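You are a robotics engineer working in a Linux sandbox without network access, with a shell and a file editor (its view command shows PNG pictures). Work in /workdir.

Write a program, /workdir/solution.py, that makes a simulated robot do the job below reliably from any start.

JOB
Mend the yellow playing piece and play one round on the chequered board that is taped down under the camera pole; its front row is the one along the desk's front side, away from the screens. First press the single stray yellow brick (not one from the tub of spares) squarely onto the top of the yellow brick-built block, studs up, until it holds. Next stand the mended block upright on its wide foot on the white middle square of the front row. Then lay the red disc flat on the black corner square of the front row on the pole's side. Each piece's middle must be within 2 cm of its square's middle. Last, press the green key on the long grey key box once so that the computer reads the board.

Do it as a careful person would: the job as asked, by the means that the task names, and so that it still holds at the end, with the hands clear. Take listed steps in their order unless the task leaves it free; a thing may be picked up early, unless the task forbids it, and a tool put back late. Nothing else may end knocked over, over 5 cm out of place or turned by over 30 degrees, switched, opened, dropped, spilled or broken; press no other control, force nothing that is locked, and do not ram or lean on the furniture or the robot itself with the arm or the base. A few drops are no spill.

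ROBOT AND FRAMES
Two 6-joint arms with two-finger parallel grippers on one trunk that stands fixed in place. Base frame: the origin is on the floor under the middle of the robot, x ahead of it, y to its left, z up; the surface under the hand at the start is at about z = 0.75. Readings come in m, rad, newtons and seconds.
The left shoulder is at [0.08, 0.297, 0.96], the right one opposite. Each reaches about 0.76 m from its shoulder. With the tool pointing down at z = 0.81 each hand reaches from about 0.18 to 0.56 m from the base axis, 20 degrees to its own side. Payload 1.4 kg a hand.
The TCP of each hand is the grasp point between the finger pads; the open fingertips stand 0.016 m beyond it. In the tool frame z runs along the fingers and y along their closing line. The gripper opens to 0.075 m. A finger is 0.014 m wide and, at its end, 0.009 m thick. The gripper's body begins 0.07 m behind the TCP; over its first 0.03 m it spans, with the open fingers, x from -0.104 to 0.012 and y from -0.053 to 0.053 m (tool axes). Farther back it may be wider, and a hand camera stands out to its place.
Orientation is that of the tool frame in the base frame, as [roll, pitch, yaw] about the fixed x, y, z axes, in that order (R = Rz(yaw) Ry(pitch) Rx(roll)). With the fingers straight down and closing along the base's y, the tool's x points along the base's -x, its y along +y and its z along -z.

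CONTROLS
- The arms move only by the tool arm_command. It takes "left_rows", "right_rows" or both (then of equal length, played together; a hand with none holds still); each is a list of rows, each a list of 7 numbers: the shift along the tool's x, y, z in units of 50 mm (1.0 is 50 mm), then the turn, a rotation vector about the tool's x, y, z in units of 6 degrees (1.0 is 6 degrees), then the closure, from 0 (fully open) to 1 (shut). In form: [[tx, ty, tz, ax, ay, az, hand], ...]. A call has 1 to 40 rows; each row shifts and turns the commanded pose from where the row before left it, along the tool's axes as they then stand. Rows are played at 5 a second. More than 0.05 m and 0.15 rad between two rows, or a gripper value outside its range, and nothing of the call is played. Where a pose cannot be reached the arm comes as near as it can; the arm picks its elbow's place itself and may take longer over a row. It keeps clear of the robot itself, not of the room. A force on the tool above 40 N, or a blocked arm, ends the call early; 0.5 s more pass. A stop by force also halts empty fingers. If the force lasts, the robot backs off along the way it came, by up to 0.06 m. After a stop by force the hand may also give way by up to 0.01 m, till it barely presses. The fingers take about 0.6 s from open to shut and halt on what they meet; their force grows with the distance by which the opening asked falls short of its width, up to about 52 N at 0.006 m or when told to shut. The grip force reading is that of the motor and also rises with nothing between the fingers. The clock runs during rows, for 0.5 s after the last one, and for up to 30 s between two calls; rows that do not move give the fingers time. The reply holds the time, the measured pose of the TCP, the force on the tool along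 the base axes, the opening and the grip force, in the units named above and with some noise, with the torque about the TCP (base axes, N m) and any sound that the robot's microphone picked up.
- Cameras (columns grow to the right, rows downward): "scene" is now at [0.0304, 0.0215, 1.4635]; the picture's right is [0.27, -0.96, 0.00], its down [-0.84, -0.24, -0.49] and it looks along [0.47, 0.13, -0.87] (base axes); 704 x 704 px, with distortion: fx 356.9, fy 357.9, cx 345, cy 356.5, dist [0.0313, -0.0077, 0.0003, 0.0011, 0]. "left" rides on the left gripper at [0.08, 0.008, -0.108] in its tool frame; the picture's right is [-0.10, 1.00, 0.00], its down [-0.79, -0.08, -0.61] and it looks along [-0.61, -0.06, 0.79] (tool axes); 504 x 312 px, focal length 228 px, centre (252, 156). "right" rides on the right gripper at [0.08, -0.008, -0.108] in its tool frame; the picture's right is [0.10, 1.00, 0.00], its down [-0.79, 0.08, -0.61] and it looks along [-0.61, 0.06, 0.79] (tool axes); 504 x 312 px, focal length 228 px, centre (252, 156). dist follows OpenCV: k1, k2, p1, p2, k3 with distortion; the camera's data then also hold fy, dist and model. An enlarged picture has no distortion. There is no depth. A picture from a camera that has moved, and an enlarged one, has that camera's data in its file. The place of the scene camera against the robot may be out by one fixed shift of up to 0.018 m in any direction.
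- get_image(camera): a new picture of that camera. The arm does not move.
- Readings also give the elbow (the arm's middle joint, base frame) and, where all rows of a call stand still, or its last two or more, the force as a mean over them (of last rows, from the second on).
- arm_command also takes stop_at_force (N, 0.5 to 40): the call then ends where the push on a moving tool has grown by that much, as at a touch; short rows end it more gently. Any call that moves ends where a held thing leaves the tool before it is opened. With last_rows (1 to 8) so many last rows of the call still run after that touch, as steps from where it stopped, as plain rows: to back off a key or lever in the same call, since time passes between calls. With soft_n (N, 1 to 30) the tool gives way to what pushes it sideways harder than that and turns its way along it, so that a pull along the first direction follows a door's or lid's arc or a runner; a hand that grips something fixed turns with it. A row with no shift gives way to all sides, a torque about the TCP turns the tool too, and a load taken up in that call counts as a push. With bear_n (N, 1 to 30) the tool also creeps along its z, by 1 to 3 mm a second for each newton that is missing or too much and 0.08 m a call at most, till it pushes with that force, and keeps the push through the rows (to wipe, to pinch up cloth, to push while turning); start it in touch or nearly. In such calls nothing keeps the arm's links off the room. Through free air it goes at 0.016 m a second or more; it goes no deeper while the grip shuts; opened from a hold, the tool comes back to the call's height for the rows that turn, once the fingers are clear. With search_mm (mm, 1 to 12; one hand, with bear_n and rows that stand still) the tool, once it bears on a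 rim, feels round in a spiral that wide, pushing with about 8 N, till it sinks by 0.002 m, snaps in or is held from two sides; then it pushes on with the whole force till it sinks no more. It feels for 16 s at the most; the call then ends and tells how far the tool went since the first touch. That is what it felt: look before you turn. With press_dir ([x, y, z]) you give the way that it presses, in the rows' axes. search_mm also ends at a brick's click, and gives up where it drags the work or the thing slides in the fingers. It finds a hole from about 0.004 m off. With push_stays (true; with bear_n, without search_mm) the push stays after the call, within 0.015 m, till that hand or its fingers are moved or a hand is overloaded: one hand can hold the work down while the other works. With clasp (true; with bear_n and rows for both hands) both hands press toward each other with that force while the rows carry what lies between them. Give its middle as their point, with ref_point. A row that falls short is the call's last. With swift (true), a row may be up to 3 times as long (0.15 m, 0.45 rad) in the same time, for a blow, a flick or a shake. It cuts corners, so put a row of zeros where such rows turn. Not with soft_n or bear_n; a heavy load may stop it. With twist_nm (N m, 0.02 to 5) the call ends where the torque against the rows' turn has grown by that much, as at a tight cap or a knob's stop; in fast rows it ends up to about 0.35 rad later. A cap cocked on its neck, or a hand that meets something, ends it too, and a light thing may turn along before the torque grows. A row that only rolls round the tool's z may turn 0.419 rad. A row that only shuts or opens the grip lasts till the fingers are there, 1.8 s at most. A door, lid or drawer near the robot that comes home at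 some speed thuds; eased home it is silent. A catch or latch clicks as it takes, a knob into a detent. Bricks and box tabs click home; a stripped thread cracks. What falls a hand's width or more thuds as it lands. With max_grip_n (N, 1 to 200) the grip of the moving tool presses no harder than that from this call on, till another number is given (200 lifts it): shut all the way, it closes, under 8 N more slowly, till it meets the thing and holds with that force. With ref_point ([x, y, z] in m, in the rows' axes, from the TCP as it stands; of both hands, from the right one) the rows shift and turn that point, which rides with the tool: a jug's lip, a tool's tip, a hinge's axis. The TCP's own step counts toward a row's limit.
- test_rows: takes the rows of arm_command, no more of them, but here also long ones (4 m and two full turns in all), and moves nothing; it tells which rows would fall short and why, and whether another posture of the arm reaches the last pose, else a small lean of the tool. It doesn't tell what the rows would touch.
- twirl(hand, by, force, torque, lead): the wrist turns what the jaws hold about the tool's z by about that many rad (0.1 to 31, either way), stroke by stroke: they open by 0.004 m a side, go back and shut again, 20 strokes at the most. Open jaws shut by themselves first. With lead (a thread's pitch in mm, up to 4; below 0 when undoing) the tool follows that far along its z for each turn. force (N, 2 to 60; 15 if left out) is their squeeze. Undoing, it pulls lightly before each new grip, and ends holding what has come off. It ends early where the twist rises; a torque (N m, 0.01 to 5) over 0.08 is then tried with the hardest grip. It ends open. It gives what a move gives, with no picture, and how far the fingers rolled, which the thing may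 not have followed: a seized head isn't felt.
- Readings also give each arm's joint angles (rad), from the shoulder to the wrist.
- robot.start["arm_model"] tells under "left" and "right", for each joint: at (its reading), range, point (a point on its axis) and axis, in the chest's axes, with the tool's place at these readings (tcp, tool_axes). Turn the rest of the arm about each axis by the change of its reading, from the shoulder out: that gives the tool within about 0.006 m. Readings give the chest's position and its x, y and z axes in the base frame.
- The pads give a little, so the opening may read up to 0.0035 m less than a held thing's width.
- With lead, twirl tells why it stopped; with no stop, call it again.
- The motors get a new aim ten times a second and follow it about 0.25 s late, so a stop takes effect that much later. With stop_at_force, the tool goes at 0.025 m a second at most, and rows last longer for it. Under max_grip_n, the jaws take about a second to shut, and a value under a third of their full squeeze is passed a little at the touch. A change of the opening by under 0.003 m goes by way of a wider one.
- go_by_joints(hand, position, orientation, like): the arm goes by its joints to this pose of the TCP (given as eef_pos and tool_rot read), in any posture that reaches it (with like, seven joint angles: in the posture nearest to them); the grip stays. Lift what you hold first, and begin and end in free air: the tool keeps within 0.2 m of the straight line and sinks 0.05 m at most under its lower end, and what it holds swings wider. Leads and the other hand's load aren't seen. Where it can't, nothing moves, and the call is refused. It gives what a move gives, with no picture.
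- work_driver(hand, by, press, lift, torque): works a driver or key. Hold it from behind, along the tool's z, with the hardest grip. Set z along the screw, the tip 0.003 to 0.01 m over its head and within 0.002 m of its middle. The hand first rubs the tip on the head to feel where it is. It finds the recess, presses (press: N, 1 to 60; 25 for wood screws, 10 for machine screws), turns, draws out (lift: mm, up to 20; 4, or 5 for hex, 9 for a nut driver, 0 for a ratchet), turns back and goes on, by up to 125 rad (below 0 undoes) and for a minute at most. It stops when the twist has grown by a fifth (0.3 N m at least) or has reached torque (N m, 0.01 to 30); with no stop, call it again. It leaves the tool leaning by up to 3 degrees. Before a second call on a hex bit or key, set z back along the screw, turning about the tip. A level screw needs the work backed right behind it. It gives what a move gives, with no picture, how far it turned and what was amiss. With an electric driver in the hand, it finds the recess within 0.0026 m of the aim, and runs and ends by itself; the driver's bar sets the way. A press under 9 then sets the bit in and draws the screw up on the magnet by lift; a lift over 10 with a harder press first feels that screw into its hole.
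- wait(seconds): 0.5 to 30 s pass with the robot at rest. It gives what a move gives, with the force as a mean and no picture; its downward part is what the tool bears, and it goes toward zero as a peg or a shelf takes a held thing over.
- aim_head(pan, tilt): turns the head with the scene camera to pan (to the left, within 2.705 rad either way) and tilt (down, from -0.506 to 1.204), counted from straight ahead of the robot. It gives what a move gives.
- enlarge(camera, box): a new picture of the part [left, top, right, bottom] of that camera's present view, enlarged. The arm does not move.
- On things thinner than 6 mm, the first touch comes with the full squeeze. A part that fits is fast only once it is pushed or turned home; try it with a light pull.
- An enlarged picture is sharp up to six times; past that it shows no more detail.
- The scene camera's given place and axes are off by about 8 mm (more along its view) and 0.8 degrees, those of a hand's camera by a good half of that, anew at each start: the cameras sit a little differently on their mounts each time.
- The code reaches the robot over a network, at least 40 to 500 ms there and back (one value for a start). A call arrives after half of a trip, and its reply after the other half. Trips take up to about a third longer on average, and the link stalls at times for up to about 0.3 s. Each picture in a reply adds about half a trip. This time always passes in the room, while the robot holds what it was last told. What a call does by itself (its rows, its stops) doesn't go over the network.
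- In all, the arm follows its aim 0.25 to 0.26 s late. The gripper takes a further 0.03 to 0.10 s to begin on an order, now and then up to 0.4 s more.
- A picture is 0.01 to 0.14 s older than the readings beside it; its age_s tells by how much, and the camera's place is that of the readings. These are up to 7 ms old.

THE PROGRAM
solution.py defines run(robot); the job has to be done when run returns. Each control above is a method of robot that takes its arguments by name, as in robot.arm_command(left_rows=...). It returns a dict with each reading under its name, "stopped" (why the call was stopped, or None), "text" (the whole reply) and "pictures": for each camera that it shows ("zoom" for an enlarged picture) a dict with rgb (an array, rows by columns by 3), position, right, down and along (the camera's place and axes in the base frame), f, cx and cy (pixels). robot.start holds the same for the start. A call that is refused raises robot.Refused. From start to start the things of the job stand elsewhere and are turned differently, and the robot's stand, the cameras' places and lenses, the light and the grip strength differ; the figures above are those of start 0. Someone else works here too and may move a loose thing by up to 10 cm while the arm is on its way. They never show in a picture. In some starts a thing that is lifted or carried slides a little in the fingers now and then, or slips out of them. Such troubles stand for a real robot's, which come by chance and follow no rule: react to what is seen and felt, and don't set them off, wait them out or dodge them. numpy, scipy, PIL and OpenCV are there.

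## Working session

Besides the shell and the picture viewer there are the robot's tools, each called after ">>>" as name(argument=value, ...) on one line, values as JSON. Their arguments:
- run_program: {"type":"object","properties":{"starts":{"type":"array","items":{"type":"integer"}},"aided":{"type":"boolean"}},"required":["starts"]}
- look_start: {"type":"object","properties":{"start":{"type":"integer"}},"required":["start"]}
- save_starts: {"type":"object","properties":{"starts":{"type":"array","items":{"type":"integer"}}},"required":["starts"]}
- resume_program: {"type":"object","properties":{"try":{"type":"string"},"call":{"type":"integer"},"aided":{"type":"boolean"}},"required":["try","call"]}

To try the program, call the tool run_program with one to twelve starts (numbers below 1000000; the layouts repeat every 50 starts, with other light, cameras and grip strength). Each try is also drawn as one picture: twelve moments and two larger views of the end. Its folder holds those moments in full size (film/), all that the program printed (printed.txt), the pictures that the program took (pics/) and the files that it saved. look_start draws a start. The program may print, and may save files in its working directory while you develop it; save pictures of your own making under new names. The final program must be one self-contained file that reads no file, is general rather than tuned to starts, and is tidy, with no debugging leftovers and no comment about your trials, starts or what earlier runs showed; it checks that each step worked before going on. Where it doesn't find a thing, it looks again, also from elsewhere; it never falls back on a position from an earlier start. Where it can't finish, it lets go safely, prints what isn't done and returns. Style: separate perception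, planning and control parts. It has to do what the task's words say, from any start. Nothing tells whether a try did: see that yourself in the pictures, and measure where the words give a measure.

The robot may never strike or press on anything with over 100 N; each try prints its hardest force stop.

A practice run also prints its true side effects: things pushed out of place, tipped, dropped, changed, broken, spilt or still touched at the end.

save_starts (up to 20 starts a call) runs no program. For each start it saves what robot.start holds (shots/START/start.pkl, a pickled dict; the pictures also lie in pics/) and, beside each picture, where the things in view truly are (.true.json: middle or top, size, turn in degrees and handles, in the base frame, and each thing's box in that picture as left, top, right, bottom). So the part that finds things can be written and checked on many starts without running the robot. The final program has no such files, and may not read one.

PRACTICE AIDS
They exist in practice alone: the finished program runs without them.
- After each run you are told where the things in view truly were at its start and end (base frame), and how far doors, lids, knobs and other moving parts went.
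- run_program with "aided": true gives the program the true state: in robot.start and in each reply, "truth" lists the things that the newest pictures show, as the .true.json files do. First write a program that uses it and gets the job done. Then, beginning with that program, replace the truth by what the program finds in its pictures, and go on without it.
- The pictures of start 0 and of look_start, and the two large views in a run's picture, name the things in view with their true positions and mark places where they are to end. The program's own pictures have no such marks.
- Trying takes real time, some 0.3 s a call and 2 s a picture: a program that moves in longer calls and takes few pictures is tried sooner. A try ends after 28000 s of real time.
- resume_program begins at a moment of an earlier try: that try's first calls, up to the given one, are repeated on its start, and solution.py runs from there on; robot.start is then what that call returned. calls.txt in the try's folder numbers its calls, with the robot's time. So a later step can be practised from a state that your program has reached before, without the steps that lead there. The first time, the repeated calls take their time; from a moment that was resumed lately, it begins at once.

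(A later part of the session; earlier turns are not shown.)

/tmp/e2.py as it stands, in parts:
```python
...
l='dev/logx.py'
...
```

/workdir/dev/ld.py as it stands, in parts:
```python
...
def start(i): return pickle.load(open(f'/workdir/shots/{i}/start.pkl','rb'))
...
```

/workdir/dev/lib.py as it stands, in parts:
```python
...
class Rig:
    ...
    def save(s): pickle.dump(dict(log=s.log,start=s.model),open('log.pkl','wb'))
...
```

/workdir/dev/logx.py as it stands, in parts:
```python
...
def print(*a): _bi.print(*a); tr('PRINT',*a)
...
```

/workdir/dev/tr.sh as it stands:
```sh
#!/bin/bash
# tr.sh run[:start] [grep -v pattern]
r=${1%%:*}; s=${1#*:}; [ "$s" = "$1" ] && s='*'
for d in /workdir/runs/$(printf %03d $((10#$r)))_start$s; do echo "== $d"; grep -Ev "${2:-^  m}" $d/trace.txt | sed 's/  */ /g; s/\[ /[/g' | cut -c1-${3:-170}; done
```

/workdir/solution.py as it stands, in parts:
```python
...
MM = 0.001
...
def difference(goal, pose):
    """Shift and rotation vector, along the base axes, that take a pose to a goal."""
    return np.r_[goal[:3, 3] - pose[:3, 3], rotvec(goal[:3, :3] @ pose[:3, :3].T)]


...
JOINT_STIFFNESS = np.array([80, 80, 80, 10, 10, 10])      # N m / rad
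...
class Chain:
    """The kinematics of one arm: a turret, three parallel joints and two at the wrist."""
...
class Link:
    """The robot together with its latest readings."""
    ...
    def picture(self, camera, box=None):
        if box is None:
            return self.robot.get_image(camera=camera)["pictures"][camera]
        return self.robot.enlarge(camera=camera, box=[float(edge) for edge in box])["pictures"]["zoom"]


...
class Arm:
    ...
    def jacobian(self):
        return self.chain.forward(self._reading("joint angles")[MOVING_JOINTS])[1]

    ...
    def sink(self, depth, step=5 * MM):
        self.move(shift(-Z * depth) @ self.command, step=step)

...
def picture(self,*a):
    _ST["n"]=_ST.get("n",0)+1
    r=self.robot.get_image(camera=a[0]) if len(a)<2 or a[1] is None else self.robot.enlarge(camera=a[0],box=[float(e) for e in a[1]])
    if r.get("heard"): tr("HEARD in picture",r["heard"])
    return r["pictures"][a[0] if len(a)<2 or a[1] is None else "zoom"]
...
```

```bash
cd /workdir; sed -n 1,330p runs/046_start49/calls.txt | awk '{printf "%s:%s:%s ", $1,$2,substr($4,1,3)}' | fold -w 200; echo; ls runs/046_start49/pics/*.png | head -170 | xargs -n1 basename | tr '\n' ' '; cat runs/046_start49/pics/0*_zoom.json | head -30
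```

```text
1:7.2:arm 2:11.4:arm 3:12.6:aim 4:12.7:get 5:12.9:get 6:14.4:enl 7:16.9:aim 8:17.0:get 9:17.2:get 10:17.4:enl 11:19.0:aim 12:19.1:get 13:19.3:get 14:20.5:aim 15:20.6:get 16:20.7:get 17:21.0:enl 18:23.
5:enl 19:25.9:enl 20:26.1:enl 21:32.2:arm 22:32.3:get 23:32.5:enl 24:33.9:arm 25:35.5:arm 26:37.7:arm 27:39.9:arm 28:40.0:enl 29:42.2:arm 30:42.3:enl 31:43.7:arm 32:44.9:arm 33:47.0:arm 34:47.1:enl 35
:54.9:arm 36:55.0:enl 37:55.9:get 38:56.0:enl 39:57.9:arm 40:60.1:arm 41:62.3:arm 42:62.4:enl 43:63.6:enl 44:66.3:arm 45:68.5:arm 46:70.7:arm 47:70.8:enl 48:73.0:arm 49:73.1:enl 50:75.2:arm 51:76.8:ar
m 52:76.9:enl 53:79.2:arm 54:79.3:enl 55:79.8:enl 56:82.9:arm 57:85.1:arm 58:85.2:enl 59:87.5:arm 60:87.6:enl 61:89.6:arm 62:91.2:arm 63:91.3:enl 64:93.7:arm 65:93.8:enl 66:94.3:enl 67:97.4:arm 68:98.
6:arm 69:99.8:arm 70:101.0:arm 71:102.2:arm 72:103.4:arm 73:104.6:arm 74:105.8:arm 75:107.0:arm 76:108.2:arm 77:109.4:arm 78:110.6:arm 79:113.0:arm 80:118.7:arm 81:119.8:aim 82:119.9:get 83:120.1:get 
84:120.4:enl 85:124.0:enl 86:124.2:enl 87:133.6:arm 88:136.6:arm 89:136.7:get 90:136.9:enl 91:138.8:arm 92:140.0:arm 93:142.2:arm 94:144.4:arm 95:144.5:enl 96:147.3:arm 97:147.4:enl 98:149.1:arm 99:15
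1.1:arm 100:153.3:arm 101:153.4:enl 102:162.0:arm 103:162.1:enl 104:163.2:get 105:165.4:arm 106:165.5:get 107:168.2:arm 108:168.3:enl 109:170.2:arm 110:172.6:arm 111:174.8:arm 112:176.0:arm 113:177.7:
arm 114:178.9:arm 115:180.1:arm 116:181.3:arm 117:182.5:arm 118:183.9:arm 119:185.1:arm 120:186.3:arm 121:187.6:arm 122:188.8:arm 123:190.5:arm 124:192.2:arm 125:193.4:arm 126:195.1:arm 127:196.3:arm 
128:198.1:arm 129:199.3:arm 130:200.5:arm 131:201.7:arm 132:203.6:arm 133:204.8:arm 134:207.4:arm 135:209.6:arm 136:214.7:arm 137:215.8:aim 138:215.9:get 139:216.1:get 140:216.4:enl 141:220.4:enl 142:
220.6:enl 143:229.7:arm 144:229.8:get 145:233.4:arm 146:233.5:get 147:240.0:arm 148:248.8:arm 149:248.9:get 150:252.5:arm 151:252.6:get 152:259.1:arm 153:260.5:aim 154:260.6:get 155:260.8:get 156:261.
1:enl 157:265.4:enl 158:265.7:enl 159:267.6:aim 160:267.7:get 161:267.9:get 162:268.2:enl 163:272.9:enl 164:277.0:arm 165:280.9:arm 166:282.3:aim 167:282.4:get 168:282.6:get 169:282.8:enl 170:285.9:en
l 171:289.9:arm 172:293.7:arm 173:295.0:aim 174:295.1:get 175:295.2:get 176:295.5:enl 177:308.8:arm 178:308.9:get 179:309.0:enl 180:311.0:arm 181:312.4:arm 182:314.6:arm 183:316.9:arm 184:316.9:enl 18
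5:317.4:get 186:317.6:enl 187:321.1:arm 188:326.2:arm 189:327.3:aim 190:327.4:get 191:327.6:get 192:327.9:enl 193:332.1:enl 194:332.3:enl 195:341.4:arm 196:341.6:get 197:345.1:arm 198:345.2:get 199:35
1.5:arm 200:360.2:arm 201:360.3:get 202:363.9:arm 203:363.9:get 204:370.3:arm 205:371.7:aim 206:371.8:get 207:372.0:get 208:372.2:enl 209:374.5:enl 210:376.4:aim 211:376.5:get 212:376.7:get 213:376.9:
enl 214:379.6:enl 215:383.6:arm 216:387.4:arm 217:388.9:aim 218:389.0:get 219:389.1:get 220:389.4:enl 221:393.4:enl 222:397.5:arm 223:401.4:arm 224:402.7:aim 225:402.8:get 226:402.9:get 227:403.2:enl 
228:408.7:aim 229:408.8:get 230:408.9:get 231:409.2:enl 232:413.8:aim 233:413.9:get 234:414.1:get 235:414.4:enl 236:422.7:arm 237:426.6:arm 238:428.0:aim 239:428.1:get 240:428.3:get 241:428.5:enl 242:
436.2:arm 243:440.1:arm 244:441.3:aim 245:441.4:get 246:441.6:get 247:441.9:enl 248:444.5:enl 249:444.7:enl 250:453.5:arm 251:453.6:get 252:457.1:arm 253:457.2:get 254:463.6:arm 255:472.3:arm 256:472.
4:get 257:476.0:arm 258:476.1:get 259:482.4:arm 260:483.9:aim 261:484.0:get 262:484.1:get 263:484.4:enl 264:487.1:enl 265:487.4:enl 266:489.3:aim 267:489.4:get 268:489.5:get 269:489.8:enl 270:493.1:en
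l 271:497.2:arm 272:501.1:arm 273:502.5:aim 274:502.6:get 275:502.8:get 276:503.0:enl 277:505.8:enl 278:509.8:arm 279:513.7:arm 280:514.9:aim 281:515.0:get 282:515.2:get 283:515.4:enl 284:521.0:aim 28
5:521.1:get 286:521.2:get 287:521.5:enl 288:526.0:aim 289:526.1:get 290:526.3:get 291:526.6:enl 292:533.8:arm 293:537.7:arm 294:539.1:aim 295:539.2:get 296:539.4:get 297:539.7:enl 298:548.0:arm 299:55
1.9:arm 300:553.1:aim 301:553.2:get 302:553.4:get 303:553.6:enl 304:556.4:enl 305:556.6:enl 306:565.5:arm 307:565.6:get 308:569.2:arm 309:569.3:get 310:575.7:arm 311:584.4:arm 312:584.5:get 313:588.0:
arm 314:588.1:get 315:594.6:arm 316:596.0:aim 317:596.1:get 318:596.3:get 319:596.5:enl 320:600.3:enl 321:600.5:enl 322:602.4:aim 323:602.5:get 324:602.7:get 325:603.0:enl 326:606.8:enl 327:610.8:arm 
328:614.7:arm 329:616.2:aim 330:616.3:get 
000_left.png 000_right.png 000_scene.png 006_scene.png 007_scene.png 008_zoom.png 010_scene.png 011_scene.png 012_zoom.png 014_scene.png 015_scene.png 017_scene.png 018_scene.png 019_zoom.png 020_zoom.png 021_zoom.png 023_zoom.png 026_left.png 027_zoom.png 033_zoom.png 035_zoom.png 040_zoom.png 043_zoom.png 044_left.png 045_zoom.png 050_zoom.png 051_zoom.png 056_zoom.png 059_zoom.png 062_zoom.png 065_zoom.png 066_zoom.png 070_zoom.png 072_zoom.png 076_zoom.png 078_zoom.png 079_zoom.png 099_scene.png 1000_scene.png 1001_zoom.png 1002_zoom.png 1003_zoom.png 1005_left.png 1007_left.png 100_scene.png 1010_right.png 1012_right.png 1015_scene.png 1016_scene.png 1017_zoom.png 1018_zoom.png 1019_zoom.png 101_zoom.png 1021_scene.png 1022_scene.png 1023_zoom.png 1024_zoom.png 1028_scene.png 1029_scene.png 102_zoom.png 1030_zoom.png 1031_zoom.png 1035_scene.png 1036_scene.png 1037_zoom.png 1039_scene.png 103_zoom.png 1040_scene.png 1041_zoom.png 1043_scene.png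 1044_scene.png 1045_zoom.png 1049_scene.png 1050_scene.png 1051_zoom.png 1055_scene.png 1056_scene.png 1057_zoom.png 1058_zoom.png 1059_zoom.png 1061_left.png 1063_left.png 1066_right.png 1068_right.png 1071_scene.png 1072_scene.png 1073_zoom.png 1074_zoom.png 1075_zoom.png 1077_scene.png 1078_scene.png 1079_zoom.png 107_left.png 1080_zoom.png 1084_scene.png 1085_scene.png 1086_zoom.png 1087_zoom.png 108_zoom.png 1091_scene.png 1092_scene.png 1093_zoom.png 1095_scene.png 1096_scene.png 1097_zoom.png 1099_scene.png 1100_scene.png 1101_zoom.png 1105_scene.png 1106_scene.png 1107_zoom.png 1111_scene.png 1112_scene.png 1113_zoom.png 1114_zoom.png 1115_zoom.png 1117_left.png 1119_left.png 1122_right.png 1124_right.png 1127_scene.png 1128_scene.png 1129_zoom.png 1130_zoom.png 1132_scene.png 1133_scene.png 1134_zoom.png 1135_zoom.png 1139_scene.png 1140_scene.png 1141_zoom.png 1142_zoom.png 1146_scene.png 1147_scene.png 1148_zoom.png 114_zoom.png 1150_scene.png 1151_scene.png 1152_zoom.png 1154_scene.png 1155_scene.png 1156_zoom.png 1160_scene.png 1161_scene.png 1162_zoom.png 1166_scene.png 1167_scene.png 1168_zoom.png 1169_zoom.png 116_zoom.png 1170_zoom.png 1172_left.png 1174_left.png 1177_right.png 1179_right.png 1182_scene.png 1183_scene.png 1184_zoom.png 1185_zoom.png 1186_zoom.png 1188_scene.png 1189_scene.png 1190_zoom.png 1191_zoom.png 1195_scene.png 1196_scene.png 1197_zoom.png 1198_zoom.png 1202_scene.png 1203_scene.png {"position": [0.039, 0.0, 1.4688], "right": [-0.0005, -1.0, 0.0], "down": [-0.8418, 0.0004, -0.5398], "along": [0.5398, -0.0003, -0.8418], "f": 2058.4, "cx": 559.4, "cy": 640.4, "age_s": 0.029}{"position": [0.039, 0.0, 1.4688], "right": [-0.0005, -1.0, 0.0], "down": [-0.8418, 0.0004, -0.5398], "along": [0.5398, -0.0003, -0.8418], "f": 2113.4, "cx": -121.9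, "cy": 623.2, "age_s": 0.028}{"position": [0.039, 0.0, 1.4688], "right": [-0.0005, -1.0, 0.0], "down": [-0.8418, 0.0004, -0.5398], "along": [0.5398, -0.0003, -0.8418], "f": 2110.6, "cx": 804.3, "cy": 124.9, "age_s": 0.039}{"position": [0.039, 0.0, 1.4688], "right": [-0.0005, -1.0, 0.0], "down": [-0.8418, 0.0004, -0.5398], "along": [0.5398, -0.0003, -0.8418], "f": 2104.8, "cx": 429.6, "cy": -157.9, "age_s": 0.027}{"position": [0.039, 0.0, 1.4688], "right": [-0.0005, -1.0, 0.0], "down": [-0.8418, 0.0004, -0.5398], "along": [0.5398, -0.0003, -0.8418], "f": 2117.8, "cx": 1273.3, "cy": 641.4, "age_s": 0.021}{"position": [0.039, 0.0, 1.4688], "right": [-0.0005, -1.0, 0.0], "down": [-0.8418, 0.0004, -0.5398], "along": [0.5398, -0.0003, -0.8418], "f": 2113.4, "cx": -130.6, "cy": -53.0, "age_s": 0.021}{"position": [0.4135, 0.2577, 0.9344], "right": [0.9952, -0.0976, -0.001], "down": [-0.0763, -0.7846, 0.6153], "along": [-0.0609, -0.6122, -0.7883], "f": 560.5, "cx": 206.5, "cy": 316.4, "age_s": 0.051}{"position": [0.4337, 0.2565, 0.9015], "right": [0.9916, -0.1291, -0.012], "down": [-0.0999, -0.8188, 0.5652], "along": [-0.0828, -0.5593, -0.8249], "f": 1043.7, "cx": 267.1, "cy": 291.4, "age_s": 0.037}{"position": [0.4331, 0.2566, 0.8854], "right": [0.9915, -0.129, -0.0168], "down": [-0.0972, -0.8199, 0.5642], "along": [-0.0866, -0.5577, -0.8255], "f": 969.6, "cx": 251.6, "cy": 220.1, "age_s": 0.027}{"position": [0.4312, 0.2579, 0.917], "right": [0.9911, -0.1277, -0.0384], "down": [-0.0846, -0.8253, 0.5583], "along": [-0.103, -0.5501, -0.8287], "f": 850.2, "cx": 251.3, "cy": 221.7, "age_s": 0.041}{"position": [0.2444, 0.0773, 0.9352], "right": [0.5353, 0.8447, -0.0008], "down": [0.6889, -0.436, 0.579], "along": [0.4887, -0.3105, -0.8153], "f": 858.1, "cx": 249.7, "cy": 198.9, "age_s":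 0.041}{"position": [0.2444, 0.0773, 0.9352], "right": [0.5354, 0.8446, -0.0008], "down": [0.6889, -0.4361, 0.579], "along": [0.4887, -0.3105, -0.8153], "f": 534.8, "cx": 237.1, "cy": 289.7, "age_s": 0.028}{"position": [0.2447, 0.0809, 0.9278], "right": [0.5542, 0.8323, 0.0107], "down": [0.6757, -0.4573, 0.5782], "along": [0.4862, -0.3132, -0.8158], "f": 856.3, "cx": 249.7, "cy": 199.6, "age_s": 0.024}{"position": [0.2446, 0.0809, 0.9278], "right": [0.5542, 0.8323, 0.0108], "down": [0.6757, -0.4574, 0.578], "along": [0.4861, -0.3131, -0.8159], "f": 829.3, "cx": 247.3, "cy": 304.0, "age_s": 0.024}{"position": [0.2436, 0.0824, 0.9168], "right": [0.5574, 0.83, 0.0156], "down": [0.6781, -0.4661, 0.5682], "along": [0.4789, -0.3061, -0.8228], "f": 800.6, "cx": 252.0, "cy": 257.0, "age_s": 0.032}{"position": [0.2441, 0.0819, 0.9142], "right": [0.5575, 0.83, 0.0161], "down": [0.678, -0.4665, 0.568], "along": [0.479, -0.3058, -0.8228], "f": 700.9, "cx": 247.7, "cy": 234.8, "age_s": 0.029}{"position": [0.2444, 0.0818, 0.9127], "right": [0.5568, 0.8305, 0.0162], "down": [0.6794, -0.4665, 0.5664], "along": [0.4778, -0.3043, -0.8241], "f": 856.8, "cx": 249.7, "cy": 199.4, "age_s": 0.031}{"position": [0.2441, 0.0827, 0.9263], "right": [0.5569, 0.8303, 0.0185], "down": [0.688, -0.4737, 0.5498], "along": [0.4652, -0.2935, -0.8352], "f": 868.5, "cx": 249.7, "cy": 199.8, "age_s": 0.035}{"position": [0.2441, 0.0827, 0.9264], "right": [0.5569, 0.8303, 0.0184], "down": [0.6879, -0.4737, 0.5499], "along": [0.4653, -0.2936, -0.8351], "f": 742.6, "cx": 252.3, "cy": 249.4, "age_s": 0.039}{"position": [0.245, 0.0829, 0.9187], "right": [0.5489, 0.8358, 0.0106], "down": [0.6927, -0.4619, 0.554], "along": [0.4679, -0.2967, -0.8325], "f": 800.4, "cx": 251.3, "cy": 260.4, "age_s": 0.052}{"position": [0.2448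, 0.0824, 0.9153], "right": [0.5484, 0.8362, 0.0106], "down": [0.6921, -0.4611, 0.5553], "along": [0.4692, -0.2973, -0.8316], "f": 700.1, "cx": 250.8, "cy": 233.9, "age_s": 0.039}{"position": [0.245, 0.082, 0.9142], "right": [0.5479, 0.8365, 0.0114], "down": [0.6925, -0.4612, 0.5548], "along": [0.4694, -0.296, -0.8319], "f": 856.8, "cx": 249.4, "cy": 199.4, "age_s": 0.051}{"position": [0.2451, 0.0832, 0.9272], "right": [0.5464, 0.8374, 0.0125], "down": [0.7, -0.4649, 0.5421], "along": [0.4598, -0.2875, -0.8403], "f": 862.5, "cx": 249.5, "cy": 199.2, "age_s": 0.038}{"position": [0.2451, 0.0832, 0.9273], "right": [0.5464, 0.8374, 0.0124], "down": [0.7, -0.4648, 0.5421], "along": [0.4598, -0.2876, -0.8402], "f": 748.4, "cx": 252.3, "cy": 250.5, "age_s": 0.046}
```

```bash
cd /workdir; python3 - <<'E'
from PIL import Image,ImageDraw
import glob,os,re
fs=sorted(glob.glob('/workdir/runs/046_start49/pics/*.png'),key=lambda f:int(os.path.basename(f).split('_')[0]))
sel=[f for f in fs if 76<=int(os.path.basename(f).split('_')[0])<=175 and 'scene' not in f]
print([os.path.basename(f) for f in sel])
W=Image.new('RGB',(1600,1300))
for i,f in enumerate(sel[:20]):
    im=Image.open(f).convert('RGB')
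    im=im.resize((400,int(400*im.size[1]/im.size[0])))
    if im.size[1]>260: im=im.crop((100,135,300,265)).resize((400,260))
    ImageDraw.Draw(im).text((4,4),os.path.basename(f),fill=(255,255,0))
    W.paste(im,((i%4)*400,(i//4)*260))
W.save('/workdir/dev/m1.png')
E
cat dev/rs.py; dev/tr.sh 47:49 zzz 150 | sed -n '/place/,$p' | head -5;  dev/tr.sh 47:49 zzz 150 | grep -n "touch_down" | head -60
```

```text
['076_zoom.png', '078_zoom.png', '079_zoom.png', '101_zoom.png', '102_zoom.png', '103_zoom.png', '107_left.png', '108_zoom.png', '114_zoom.png', '116_zoom.png', '121_zoom.png', '124_zoom.png', '125_left.png', '127_left.png', '129_zoom.png', '166_zoom.png', '167_zoom.png', '168_zoom.png', '171_left.png', '173_left.png']
# resume helper: restore(robot, run, start, time) -> link, arm, log pics
def restore(robot,n,s,t,side='left'):
    import pickle,glob,types
    D=pickle.load(open(glob.glob('/workdir/runs/%03d_start%s'%(n,s))[0]+'/log.pkl','rb'))
    class R:
        start=D['start']
        def __getattr__(self,k): return getattr(robot,k)
    link=Link(R()); arm=Arm(link,side)
    for l in D['log']:
        if l['kind']=='move' and l['r']['time']<=t+0.01 and side+'_rows' in l['args']:
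            for row in l['args'][side+'_rows']:
                arm.command=arm.command@frame(rotation(np.array(row[3:6])*ROW_TURN),np.array(row[:3])*ROW_SHIFT); arm.closure=row[6]
    link.act('wait',seconds=0.5)
    return link,arm,[l for l in D['log'] if l['kind']=='pic']
 p35 place board BOARD 0.92 [688.5 117. 747.2 1.9 1.7 -0.5]
 m90 l place<work_on t147 [618.4 122.6 796. ] F-2.3 op31.5 
 p36 place board BOARD 0.91 [689.5 116.1 746.7 2. 1.5 -0.3]
 m92 l place<work_on t150 [618.2 122.2 796.1] F-1.6 op31.5 
 p37 gauge_hold edges MENDED 0.69 [628.5 119.9 764.2 0. -5.6 -106.1]
64: m54 l sink<touch_down t82 [307.6 40.6 807.9] F1.5 op14.2 
65: m55 l sink<touch_down t83 [307.4 40.7 807.6] F1.1 op14.2 
66: m56 l sink<touch_down t85 [307.4 40.4 805.9] F1.8 op14.2 
67: m57 l sink<touch_down t86 [307.7 40.1 805.6] F1.7 op14.2 
68: m58 l sink<touch_down t87 [307.9 40.3 804.6] F1.4 op14.2 
69: m59 l sink<touch_down t88 [307.3 39.8 803.5] F1.9 op14.2 
70: m60 l sink<touch_down t89 [307.6 39.9 802.9] F2.2 op14.2 
71: m61 l sink<touch_down t91 [307.7 39.9 802.8] F2.7 op14.2 
72: m62 l sink<touch_down t92 [307.6 40.2 802.9] F1.3 op14.2 
112: m97 l sink<touch_down t158 [625.8 120.4 788. ] F1.9 op31.5 
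113: m98 l sink<touch_down t160 [624.7 120.4 784.8] F1.9 op31.5 
114: m99 l sink<touch_down t161 [624.5 120.5 784. ] F1.7 op31.5 
115: m100 l sink<touch_down t162 [624.6 120.5 783.8] F1.6 op31.5 
116: m101 l sink<touch_down t163 [625. 120.5 782.7] F2.2 op31.5 
117: m102 l sink<touch_down t164 [624.9 120.3 781.7] F2.4 op31.5 
118: m103 l sink<touch_down t166 [625.7 120.4 781.5] F2.1 op31.5 
119: m104 l sink<touch_down t167 [625.7 120. 781.5] F2.4 op31.5 
120: m105 l sink<touch_down t168 [626. 120.3 781.3] F2.8 op31.5 
121: m106 l sink<touch_down t170 [626.4 119.6 780.8] F2.8 op31.5 
122: m107 l sink<touch_down t171 [626.8 119.7 780.8] F3.2 op31.5 
123: m108 l sink<touch_down t172 [627.3 119.5 780.7] F3.3 op31.5 
124: m109 l sink<touch_down t173 [627.7 119.4 780.6] F3.6 op31.5 
125: m110 l sink<touch_down t175 [628.1 119.2 781.2] F1.0 op31.5 
166: m145 l sink<touch_down t239 [626.8 50.3 774.3] F1.8 op48.1 
167: m146 l sink<touch_down t240 [626.9 50.3 773.9] F1.7 op48.1 
168: m147 l sink<touch_down t241 [626.6 50.4 773.1] F1.6 op48.1 
169: m148 l sink<touch_down t243 [626.8 50.3 772.2] F1.9 op48.1 
170: m149 l sink<touch_down t244 [626.5 50.2 771.3] F2.4 op48.1 
171: m150 l sink<touch_down t245 [626.5 50.2 771. ] F2.4 op48.1 
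172: m151 l sink<touch_down t246 [626.9 50.1 769.9] F1.9 op48.1 
173: m152 l sink<touch_down t248 [627.3 49.8 769.8] F2.7 op48.1 
174: m153 l sink<touch_down t249 [627.5 49.4 769.6] F2.6 op48.1 
175: m154 l sink<touch_down t250 [627.5 49.3 769.6] F2.8 op48.1 
176: m155 l sink<touch_down t251 [628. 49.4 769.4] F2.6 op48.1 
177: m156 l sink<touch_down t252 [628.4 49.2 769.4] F3.0 op48.1 
178: m157 l sink<touch_down t254 [628.5 49.4 769.7] F0.4 op48.1 
```

View /workdir/dev/m1.png

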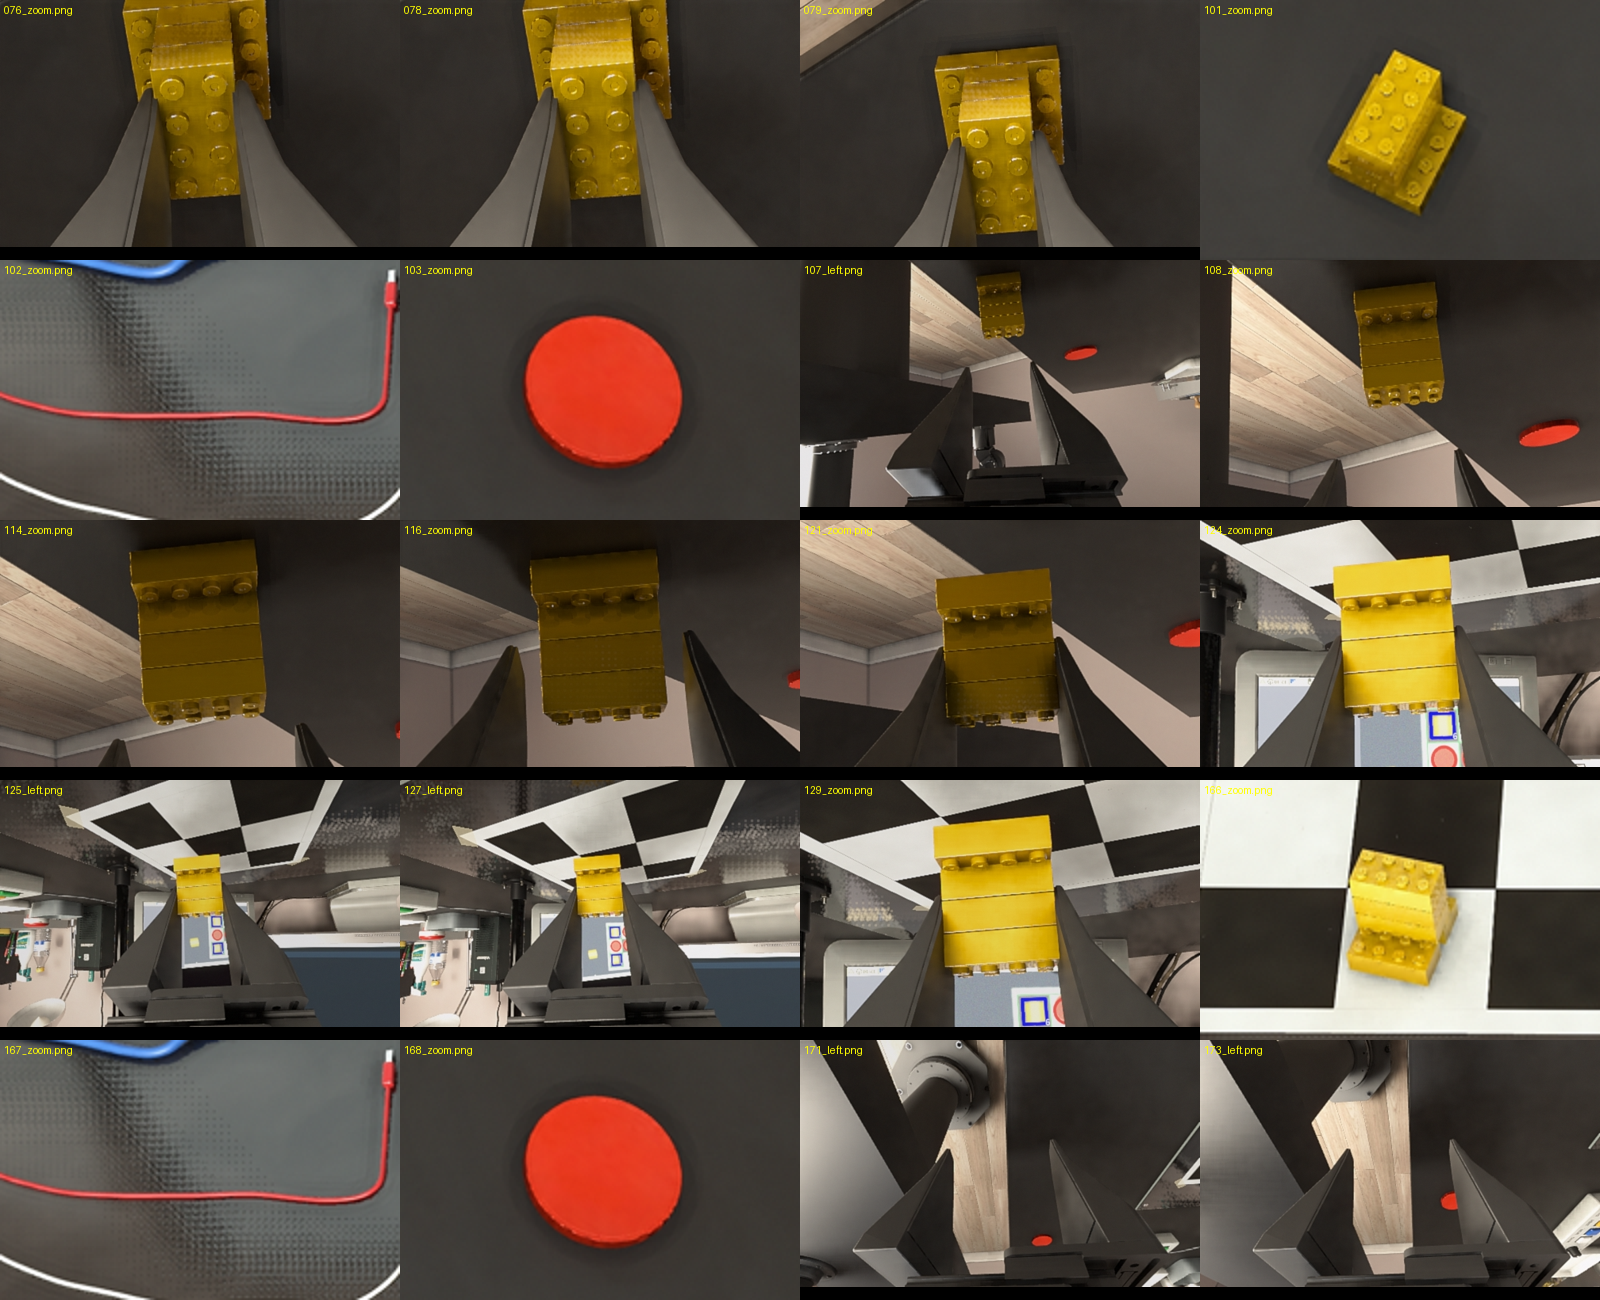

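```bash
cd /workdir; cat > dev/x50.py <<'E'

def run(robot):
    link=Link(robot); side='left'
    class A(Arm):
        def __init__(s):
            s.link,s.side=link,side
            import pickle,glob
            S=pickle.load(open('/workdir/runs/047_start49/log.pkl','rb'))['start']
            s.chain=Chain(S,side); s.command=s.pose; s.closure=1.0; s.run_lag=None; s.free_force=s.force
    arm=A()
    print(robot.start['text'])
    stiff=1/(arm.jacobian[2]**2/JOINT_STIFFNESS).sum(); print('stiff',stiff, 'J',np.round(arm.jacobian[2],3).tolist())
    p0=arm.pose
    import PIL.Image
    for i in range(24):
        arm.sink(MM)
        r=link.readings
        d=difference(arm.pose,p0)
        print(i+1,np.round(d[:3]*1e3,1).tolist(),np.round(np.degrees(d[3:]),2).tolist(),'F',r.get('left_mean force'),'M',r['left_moment'],'q',r['left_joint angles'],r.get('heard'),'t',r['time'])
        if i%2==1: link.picture('left',[190,50,330,180])
E
cat src/*.py dev/x50.py > solution.py
```

```text
(no output)
```

>>> resume_program(try="046_start49", call=111)

```text
start 49: the program ran to its end; ended at 205 s after 36 calls; force stops 0; side effects: block/lower came off; block/lower is still touched; block/middle is still touched; block/cap is still touched; picture: runs/048_start49/film.png
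truly, at the start (base frame, m): middle brick middle [0.307, 0.034, 0.774], turned 153.0 degrees; block middle [0.311, 0.041, 0.755], turned 153.0 degrees; front centre square top [0.629, 0.113, 0.753], turned -90.0 degrees; disc middle [0.352, -0.169, 0.753], turned 18.0 degrees; front right square top [0.629, 0.055, 0.753], turned -90.0 degrees; read key middle [0.649, -0.194, 0.782], slid to -0.0 (shut 0.0, open 0.002); lower brick middle [0.307, 0.034, 0.764], turned 153.0 degrees; foot brick middle [0.303, 0.027, 0.755], turned 153.0 degrees; top brick middle [0.42, 0.18, 0.755], turned -90.0 degrees; hint key middle [0.649, -0.228, 0.781], slid to -0.0 (shut 0.0, open 0.002); new key middle [0.649, -0.262, 0.781], slid to -0.0 (shut 0.0, open 0.002); key box middle [0.645, -0.27, 0.765], turned -90.0 degrees; save key middle [0.649, -0.296, 0.781], slid to -0.0 (shut 0.0, open 0.002); level dial middle [0.647, -0.34, 0.788], turned to 0.0 degrees (shut 0.0, open 70.0)
truly, at the end (base frame, m): middle brick middle [0.635, 0.117, 0.777], turned -104.0 degrees; block middle [0.624, 0.12, 0.758], turned -105.0 degrees; front centre square top [0.629, 0.113, 0.753], turned -90.0 degrees; disc middle [0.352, -0.169, 0.753], turned 18.0 degrees; front right square top [0.629, 0.055, 0.753], turned -90.0 degrees; read key middle [0.649, -0.194, 0.782], slid to -0.0 (shut 0.0, open 0.002); top brick middle [0.634, 0.117, 0.787], turned 76.0 degrees; lower brick middle [0.636, 0.116, 0.768], turned -104.0 degrees; foot brick middle [0.644, 0.114, 0.759], turned -104.0 degrees; blue data plug middle [0.769, 0.409, 0.758], turned -62.0 degrees; white wire middle [0.65, 0.45, 0.754]; hint key middle [0.649, -0.228, 0.781], slid to -0.0 (shut 0.0, open 0.002); red wire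 middle [0.689, 0.468, 0.754]; brighter key middle [0.98, 0.09, 0.757], slid to -0.0 (shut 0.0, open 0.002); dimmer key middle [0.991, 0.105, 0.757], slid to -0.0 (shut 0.0, open 0.002); upright monitor middle [0.958, -0.013, 0.943], turned -90.0 degrees
truly, parts that move: read key slides from 0 (shut) to 2 (open) mm: -0 at the start, -0 to -0 on the way, -0 at the end; hint key slides from 0 (shut) to 2 (open) mm: -0 at the start, -0 to -0 on the way, -0 at the end; new key slides from 0 (shut) to 2 (open) mm: -0 at the start, -0 to -0 on the way, -0 at the end; save key slides from 0 (shut) to 2 (open) mm: -0 at the start, -0 to -0 on the way, -0 at the end; level dial turns from 0 (shut) to 70 (open) degrees: 0 at the start, 0 to 0 on the way, 0 at the end; dimmer key slides from 0 (shut) to 2 (open) mm: -0 at the start, -0 to -0 on the way, -0 at the end; brighter key slides from 0 (shut) to 2 (open) mm: -0 at the start, -0 to -0 on the way, -0 at the end
] [-0.19, 0.18, -0.08] F [-1.37, 0.89, 2.2] M [0.03, 0.02, -0.03] q [0.323, 0.941, 0.0, 1.45, -0.066, 1.63, 0.024] None t 184.5
9 [-0.1, -0.3, -7.0] [-0.19, 0.06, -0.04] F [-3.39, 1.07, 3.01] M [0.04, 0.09, 0.0] q [0.323, 0.944, 0.0, 1.45, -0.07, 1.63, 0.024] None t 185.8
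10 [0.0, -0.3, -7.0] [-0.19, 0.06, -0.04] F [-2.34, 0.89, 2.2] M [0.05, 0.1, -0.07] q [0.323, 0.944, 0.0, 1.45, -0.07, 1.63, 0.024] None t 187.1
11 [0.4, -0.5, -7.1] [-0.24, 0.01, -0.02] F [-3.92, 1.61, 2.56] M [0.05, 0.08, -0.03] q [0.323, 0.944, 0.0, 1.45, -0.073, 1.63, 0.024] None t 188.4
12 [1.0, -1.0, -7.0] [-0.31, -0.21, -0.02] F [-4.9, 1.91, 2.85] M [0.01, 0.08, 0.0] q [0.323, 0.946, 0.0, 1.449, -0.077, 1.632, 0.024] None t 189.6
13 [1.9, -1.5, -7.1] [-0.34, -0.32, -0.02] F [-4.07, 1.51, 2.89] M [0.0, 0.09, -0.03] q [0.323, 0.948, 0.0, 1.447, -0.079, 1.632, 0.024] None t 191.0
14 [2.4, -1.6, -7.3] [-0.35, -0.49, -0.04] F [-4.63, 2.12, 3.7] M [0.01, 0.14, -0.07] q [0.323, 0.949, 0.0, 1.447, -0.082, 1.632, 0.024] None t 192.2
15 [3.0, -1.8, -7.3] [-0.45, -0.7, -0.02] F [-2.21, 0.73, 3.35] M [0.03, 0.08, 0.0] q [0.323, 0.951, 0.0, 1.447, -0.087, 1.632, 0.024] None t 193.5
16 [3.4, -2.1, -7.4] [-0.47, -0.76, -0.02] F [-2.1, 1.03, 3.63] M [0.04, 0.14, 0.0] q [0.323, 0.951, 0.0, 1.447, -0.091, 1.632, 0.024] None t 194.7
17 [4.5, -2.3, -7.7] [-0.58, -1.14, -0.02] F [-4.21, 1.72, 3.44] M [0.02, 0.11, 0.0] q [0.323, 0.955, 0.0, 1.447, -0.099, 1.632, 0.024] None t 196.1
18 [4.6, -2.3, -7.7] [-0.58, -1.14, -0.02] F [-3.26, 1.33, 3.44] M [0.0, 0.09, 0.0] q [0.323, 0.955, 0.0, 1.447, -0.099, 1.632, 0.024] None t 197.3
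19 [5.3, -2.6, -7.7] [-0.65, -1.36, -0.02] F [-4.88, 1.44, 3.44] M [0.04, 0.02, 0.0] q [0.323, 0.956, 0.0, 1.447, -0.105, 1.632, 0.024] None t 198.7
20 [6.1, -3.0, -7.9] [-0.7, -1.53, -0.03] F [-5.02, 2.17, 4.26] M [0.06, 0.03, 0.0] q [0.325, 0.958, 0.0, 1.445, -0.11, 1.632, 0.024] None t 199.9
21 [7.0, -2.9, -8.0] [-0.74, -1.69, -0.03] F [-5.93, 1.93, 4.48] M [-0.03, 0.05, -0.01] q [0.323, 0.96, 0.0, 1.445, -0.113, 1.632, 0.024] None t 201.2
22 [7.0, -3.1, -7.9] [-0.74, -1.69, -0.03] F [-2.04, 1.08, 3.23] M [0.02, 0.07, 0.04] q [0.323, 0.96, 0.0, 1.445, -0.115, 1.632, 0.024] None t 202.4
23 [7.6, -3.1, -8.3] [-0.77, -1.92, 0.07] F [-3.34, 1.47, 4.32] M [-0.01, 0.1, -0.03] q [0.323, 0.962, 0.0, 1.445, -0.12, 1.632, 0.024] None t 203.8
24 [8.1, -3.3, -8.3] [-0.8, -2.03, 0.13] F [-3.66, 1.47, 4.61] M [0.01, 0.08, -0.01] q [0.323, 0.963, 0.0, 1.443, -0.12, 1.632, 0.024] None t 205.0
```

```bash
cd /workdir; cat runs/048_start49/printed.txt | cut -c1-260 | head -40; python3 - <<'E'
from PIL import Image,ImageDraw
import glob,os,re
fs=sorted(glob.glob('/workdir/runs/048_start49/pics/*zoom.png'),key=lambda f:int(os.path.basename(f).split('_')[0]))
W=Image.new('RGB',(1600,1000))
for i,f in enumerate(fs[-12:]):
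    im=Image.open(f).convert('RGB')
    im=im.resize((400,int(400*im.size[1]/im.size[0])))
    ImageDraw.Draw(im).text((4,4),os.path.basename(f),fill=(255,0,0))
    W.paste(im,((i%4)*400,(i//4)*330))
W.save('/workdir/dev/m1.png')
E
```

```text
time: 174.1
left_eef_pos: [0.6217, 0.122, 0.7868]
left_tool_rot: [3.101, 0.819, 2.85]
left_wrist_force: [1.5, -0.4, -0.4]
left_mean force: [-1.92, 1.29, 1.51]
left_moment: [0.06, 0.08, -0.06]
left_opening: 0.0315
left_gripper_force: 15.6
left_joint angles: [0.323, 0.927, 0.0, 1.45, -0.052, 1.634, 0.021]
left_elbow: [0.2801, 0.2253, 1.1186]
right_eef_pos: [0.2615, -0.3797, 0.9692]
right_tool_rot: [-3.138, 0.0, 2.759]
right_wrist_force: [0.7, 0.0, -0.4]
right_mean force: [0.54, -0.05, -0.06]
right_moment: [-0.03, 0.0, 0.01]
right_opening: 0.075
right_gripper_force: 0.0
right_joint angles: [-0.375, -0.044, 0.0, 1.909, 1.274, 1.574, 0.007]
right_elbow: [0.0652, -0.3028, 1.2218]
left joints allow a turn about the tool's z of: [2.094, -2.094]
chest position: [0.0, 0.0002, 0.9601]
chest axes: [[1.0, 0.0, 0.0], [0.0, 1.0, 0.0], [0.0, 0.0, 1.0]]
head pan, tilt: [0.0, 1.0]
stiff 129.08295897798462 J [-0.0, -0.569, -0.358, -0.145, 0.007, -0.001]
1 [-0.7, 0.2, -0.9] [-0.04, 0.13, 0.03] F [-0.49, 0.11, 1.67] M [0.06, 0.02, 0.06] q [0.323, 0.929, 0.0, 1.45, -0.054, 1.632, 0.021] None t 175.6
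2 [-1.0, 0.0, -2.1] [-0.08, 0.26, -0.05] F [-1.98, 1.0, 1.05] M [0.0, -0.04, -0.01] q [0.323, 0.93, 0.0, 1.45, -0.052, 1.632, 0.023] None t 176.8
3 [-0.5, -0.1, -3.6] [-0.04, 0.13, 0.03] F [-1.33, 1.08, 0.85] M [-0.01, 0.12, -0.01] q [0.323, 0.934, 0.0, 1.452, -0.061, 1.634, 0.023] None t 178.2
4 [-0.3, 0.7, -4.4] [-0.08, 0.26, 0.06] F [-1.29, 0.48, 1.71] M [0.06, 0.11, 0.02] q [0.321, 0.935, 0.0, 1.45, -0.059, 1.632, 0.023] None t 179.3
5 [-0.9, -0.2, -5.3] [-0.13, 0.4, -0.02] F [-4.13, 1.82, 2.39] M [0.0, 0.07, -0.03] q [0.323, 0.937, 0.0, 1.45, -0.059, 1.63, 0.024] None t 180.7
6 [-0.7, 0.0, -5.2] [-0.16, 0.29, -0.08] F [-3.0, 1.45, 2.21] M [0.02, 0.03, 0.01] q [0.323, 0.937, 0.0, 1.45, -0.061, 1.63, 0.024] None t 181.9
7 [-0.6, -0.1, -5.6] [-0.16, 0.29, -0.08] F [-1.26, 1.0, 1.89] M [0.04, 0.03, 0.01] q [0.323, 0.939, 0.0, 1.45, -0.063, 1.63, 0.024] None t 183.3
8 [-0.4, -0.4, -6.1] [-0.19, 0.18, -0.08] F [-1.37, 0.89, 2.2] M [0.03, 0.02, -0.03] q [0.323, 0.941, 0.0, 1.45, -0.066, 1.63, 0.024] None t 184.5
9 [-0.1, -0.3, -7.0] [-0.19, 0.06, -0.04] F [-3.39, 1.07, 3.01] M [0.04, 0.09, 0.0] q [0.323, 0.944, 0.0, 1.45, -0.07, 1.63, 0.024] None t 185.8
10 [0.0, -0.3, -7.0] [-0.19, 0.06, -0.04] F [-2.34, 0.89, 2.2] M [0.05, 0.1, -0.07] q [0.323, 0.944, 0.0, 1.45, -0.07, 1.63, 0.024] None t 187.1
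11 [0.4, -0.5, -7.1] [-0.24, 0.01, -0.02] F [-3.92, 1.61, 2.56] M [0.05, 0.08, -0.03] q [0.323, 0.944, 0.0, 1.45, -0.073, 1.63, 0.024] None t 188.4
12 [1.0, -1.0, -7.0] [-0.31, -0.21, -0.02] F [-4.9, 1.91, 2.85] M [0.01, 0.08, 0.0] q [0.323, 0.946, 0.0, 1.449, -0.077, 1.632, 0.024] None t 189.6
13 [1.9, -1.5, -7.1] [-0.34, -0.32, -0.02] F [-4.07, 1.51, 2.89] M [0.0, 0.09, -0.03] q [0.323, 0.948, 0.0, 1.447, -0.079, 1.632, 0.024] None t 191.0
14 [2.4, -1.6, -7.3] [-0.35, -0.49, -0.04] F [-4.63, 2.12, 3.7] M [0.01, 0.14, -0.07] q [0.323, 0.949, 0.0, 1.447, -0.082, 1.632, 0.024] None t 192.2
15 [3.0, -1.8, -7.3] [-0.45, -0.7, -0.02] F [-2.21, 0.73, 3.35] M [0.03, 0.08, 0.0] q [0.323, 0.951, 0.0, 1.447, -0.087, 1.632, 0.024] None t 193.5
16 [3.4, -2.1, -7.4] [-0.47, -0.76, -0.02] F [-2.1, 1.03, 3.63] M [0.04, 0.14, 0.0] q [0.323, 0.951, 0.0, 1.447, -0.091, 1.632, 0.024] None t 194.7
```

View /workdir/dev/m1.png

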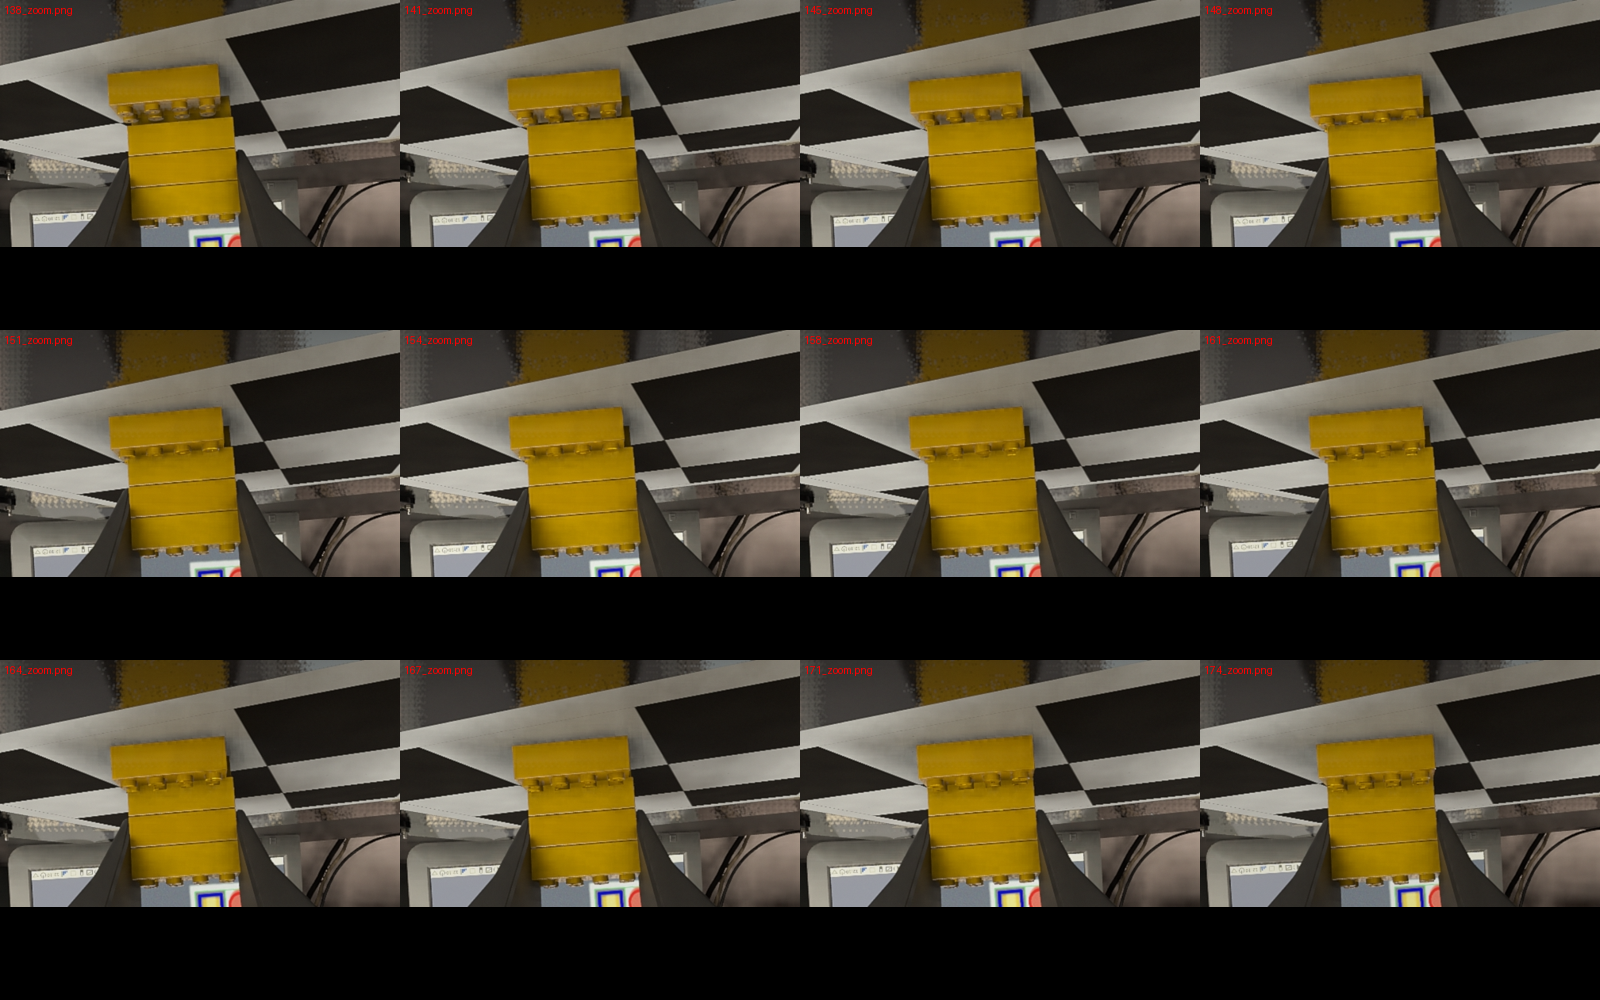

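```bash
cd /workdir; cat > dev/x51.py <<'E'

def run(robot):
    link=Link(robot)
    print('\n'.join(l for l in robot.start['text'].split('\n') if not l.startswith(('right','chest','head'))))
    link.picture('left',[190,50,330,180])
E
cat src/*.py dev/x51.py > solution.py; for n in 124_zoom 125_left 127_left 129_zoom; do cat runs/046_start49/pics/$n.json; echo; done; dev/tr.sh 47:49 zzz 150 | sed -n '100,113p'
```

```text
{"position": [0.4976, 0.1596, 0.8503], "right": [0.3431, 0.937, 0.0664], "down": [0.1551, -0.1262, 0.9798], "along": [0.9264, -0.3258, -0.1886], "f": 574.9, "cx": 252.4, "cy": 202.2, "age_s": 0.04}
{"position": [0.4976, 0.1599, 0.8501], "right": [0.3427, 0.9371, 0.0661], "down": [0.1555, -0.126, 0.9797], "along": [0.9265, -0.3255, -0.1889], "f": 227.8, "cx": 252.0, "cy": 156.0, "age_s": 0.02}
{"position": [0.5001, 0.162, 0.8425], "right": [0.3418, 0.9363, 0.0805], "down": [0.19, -0.1526, 0.9699], "along": [0.9203, -0.3163, -0.23], "f": 227.8, "cx": 252.0, "cy": 156.0, "age_s": 0.05}
{"position": [0.5007, 0.1626, 0.8425], "right": [0.3374, 0.9373, 0.0871], "down": [0.1862, -0.1572, 0.9698], "along": [0.9227, -0.311, -0.2275], "f": 574.9, "cx": 252.4, "cy": 201.9, "age_s": 0.042}
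 p34 gauge_hold e136 o0.92 up1.0 MENDED 0.70 [622.7 116.8 787.9 2.7 8.9 -106.9]
gauge_hold [-18.4 -0.2 -29. 0. 43.6 -90. ]
 p35 place board BOARD 0.92 [688.5 117. 747.2 1.9 1.7 -0.5]
 m90 l place<work_on t147 [618.4 122.6 796. ] F-2.3 op31.5 
 p36 place board BOARD 0.91 [689.5 116.1 746.7 2. 1.5 -0.3]
 m92 l place<work_on t150 [618.2 122.2 796.1] F-1.6 op31.5 
 p37 gauge_hold edges MENDED 0.69 [628.5 119.9 764.2 0. -5.6 -106.1]
 p37 gauge_hold e137 o0.92 up1.0 MENDED 0.69 [627. 120.4 762.6 2.7 2.6 -106.4]
gauge_hold [-15.7 -0.2 -29.7 0. 37.4 -90. ]
 m94 l run_in<set_down t153 [627.9 120.3 805.8] F1.1 op31.5 
 m95 l run_in<set_down t155 [625.9 120.7 791.6] F1.7 op31.5 
 m96 l run_in<set_down t157 [626.3 120.4 788.9] F2.0 op31.5 
 m97 l sink<touch_down t158 [625.8 120.4 788. ] F1.9 op31.5 
 m98 l sink<touch_down t160 [624.7 120.4 784.8] F1.9 op31.5 
```

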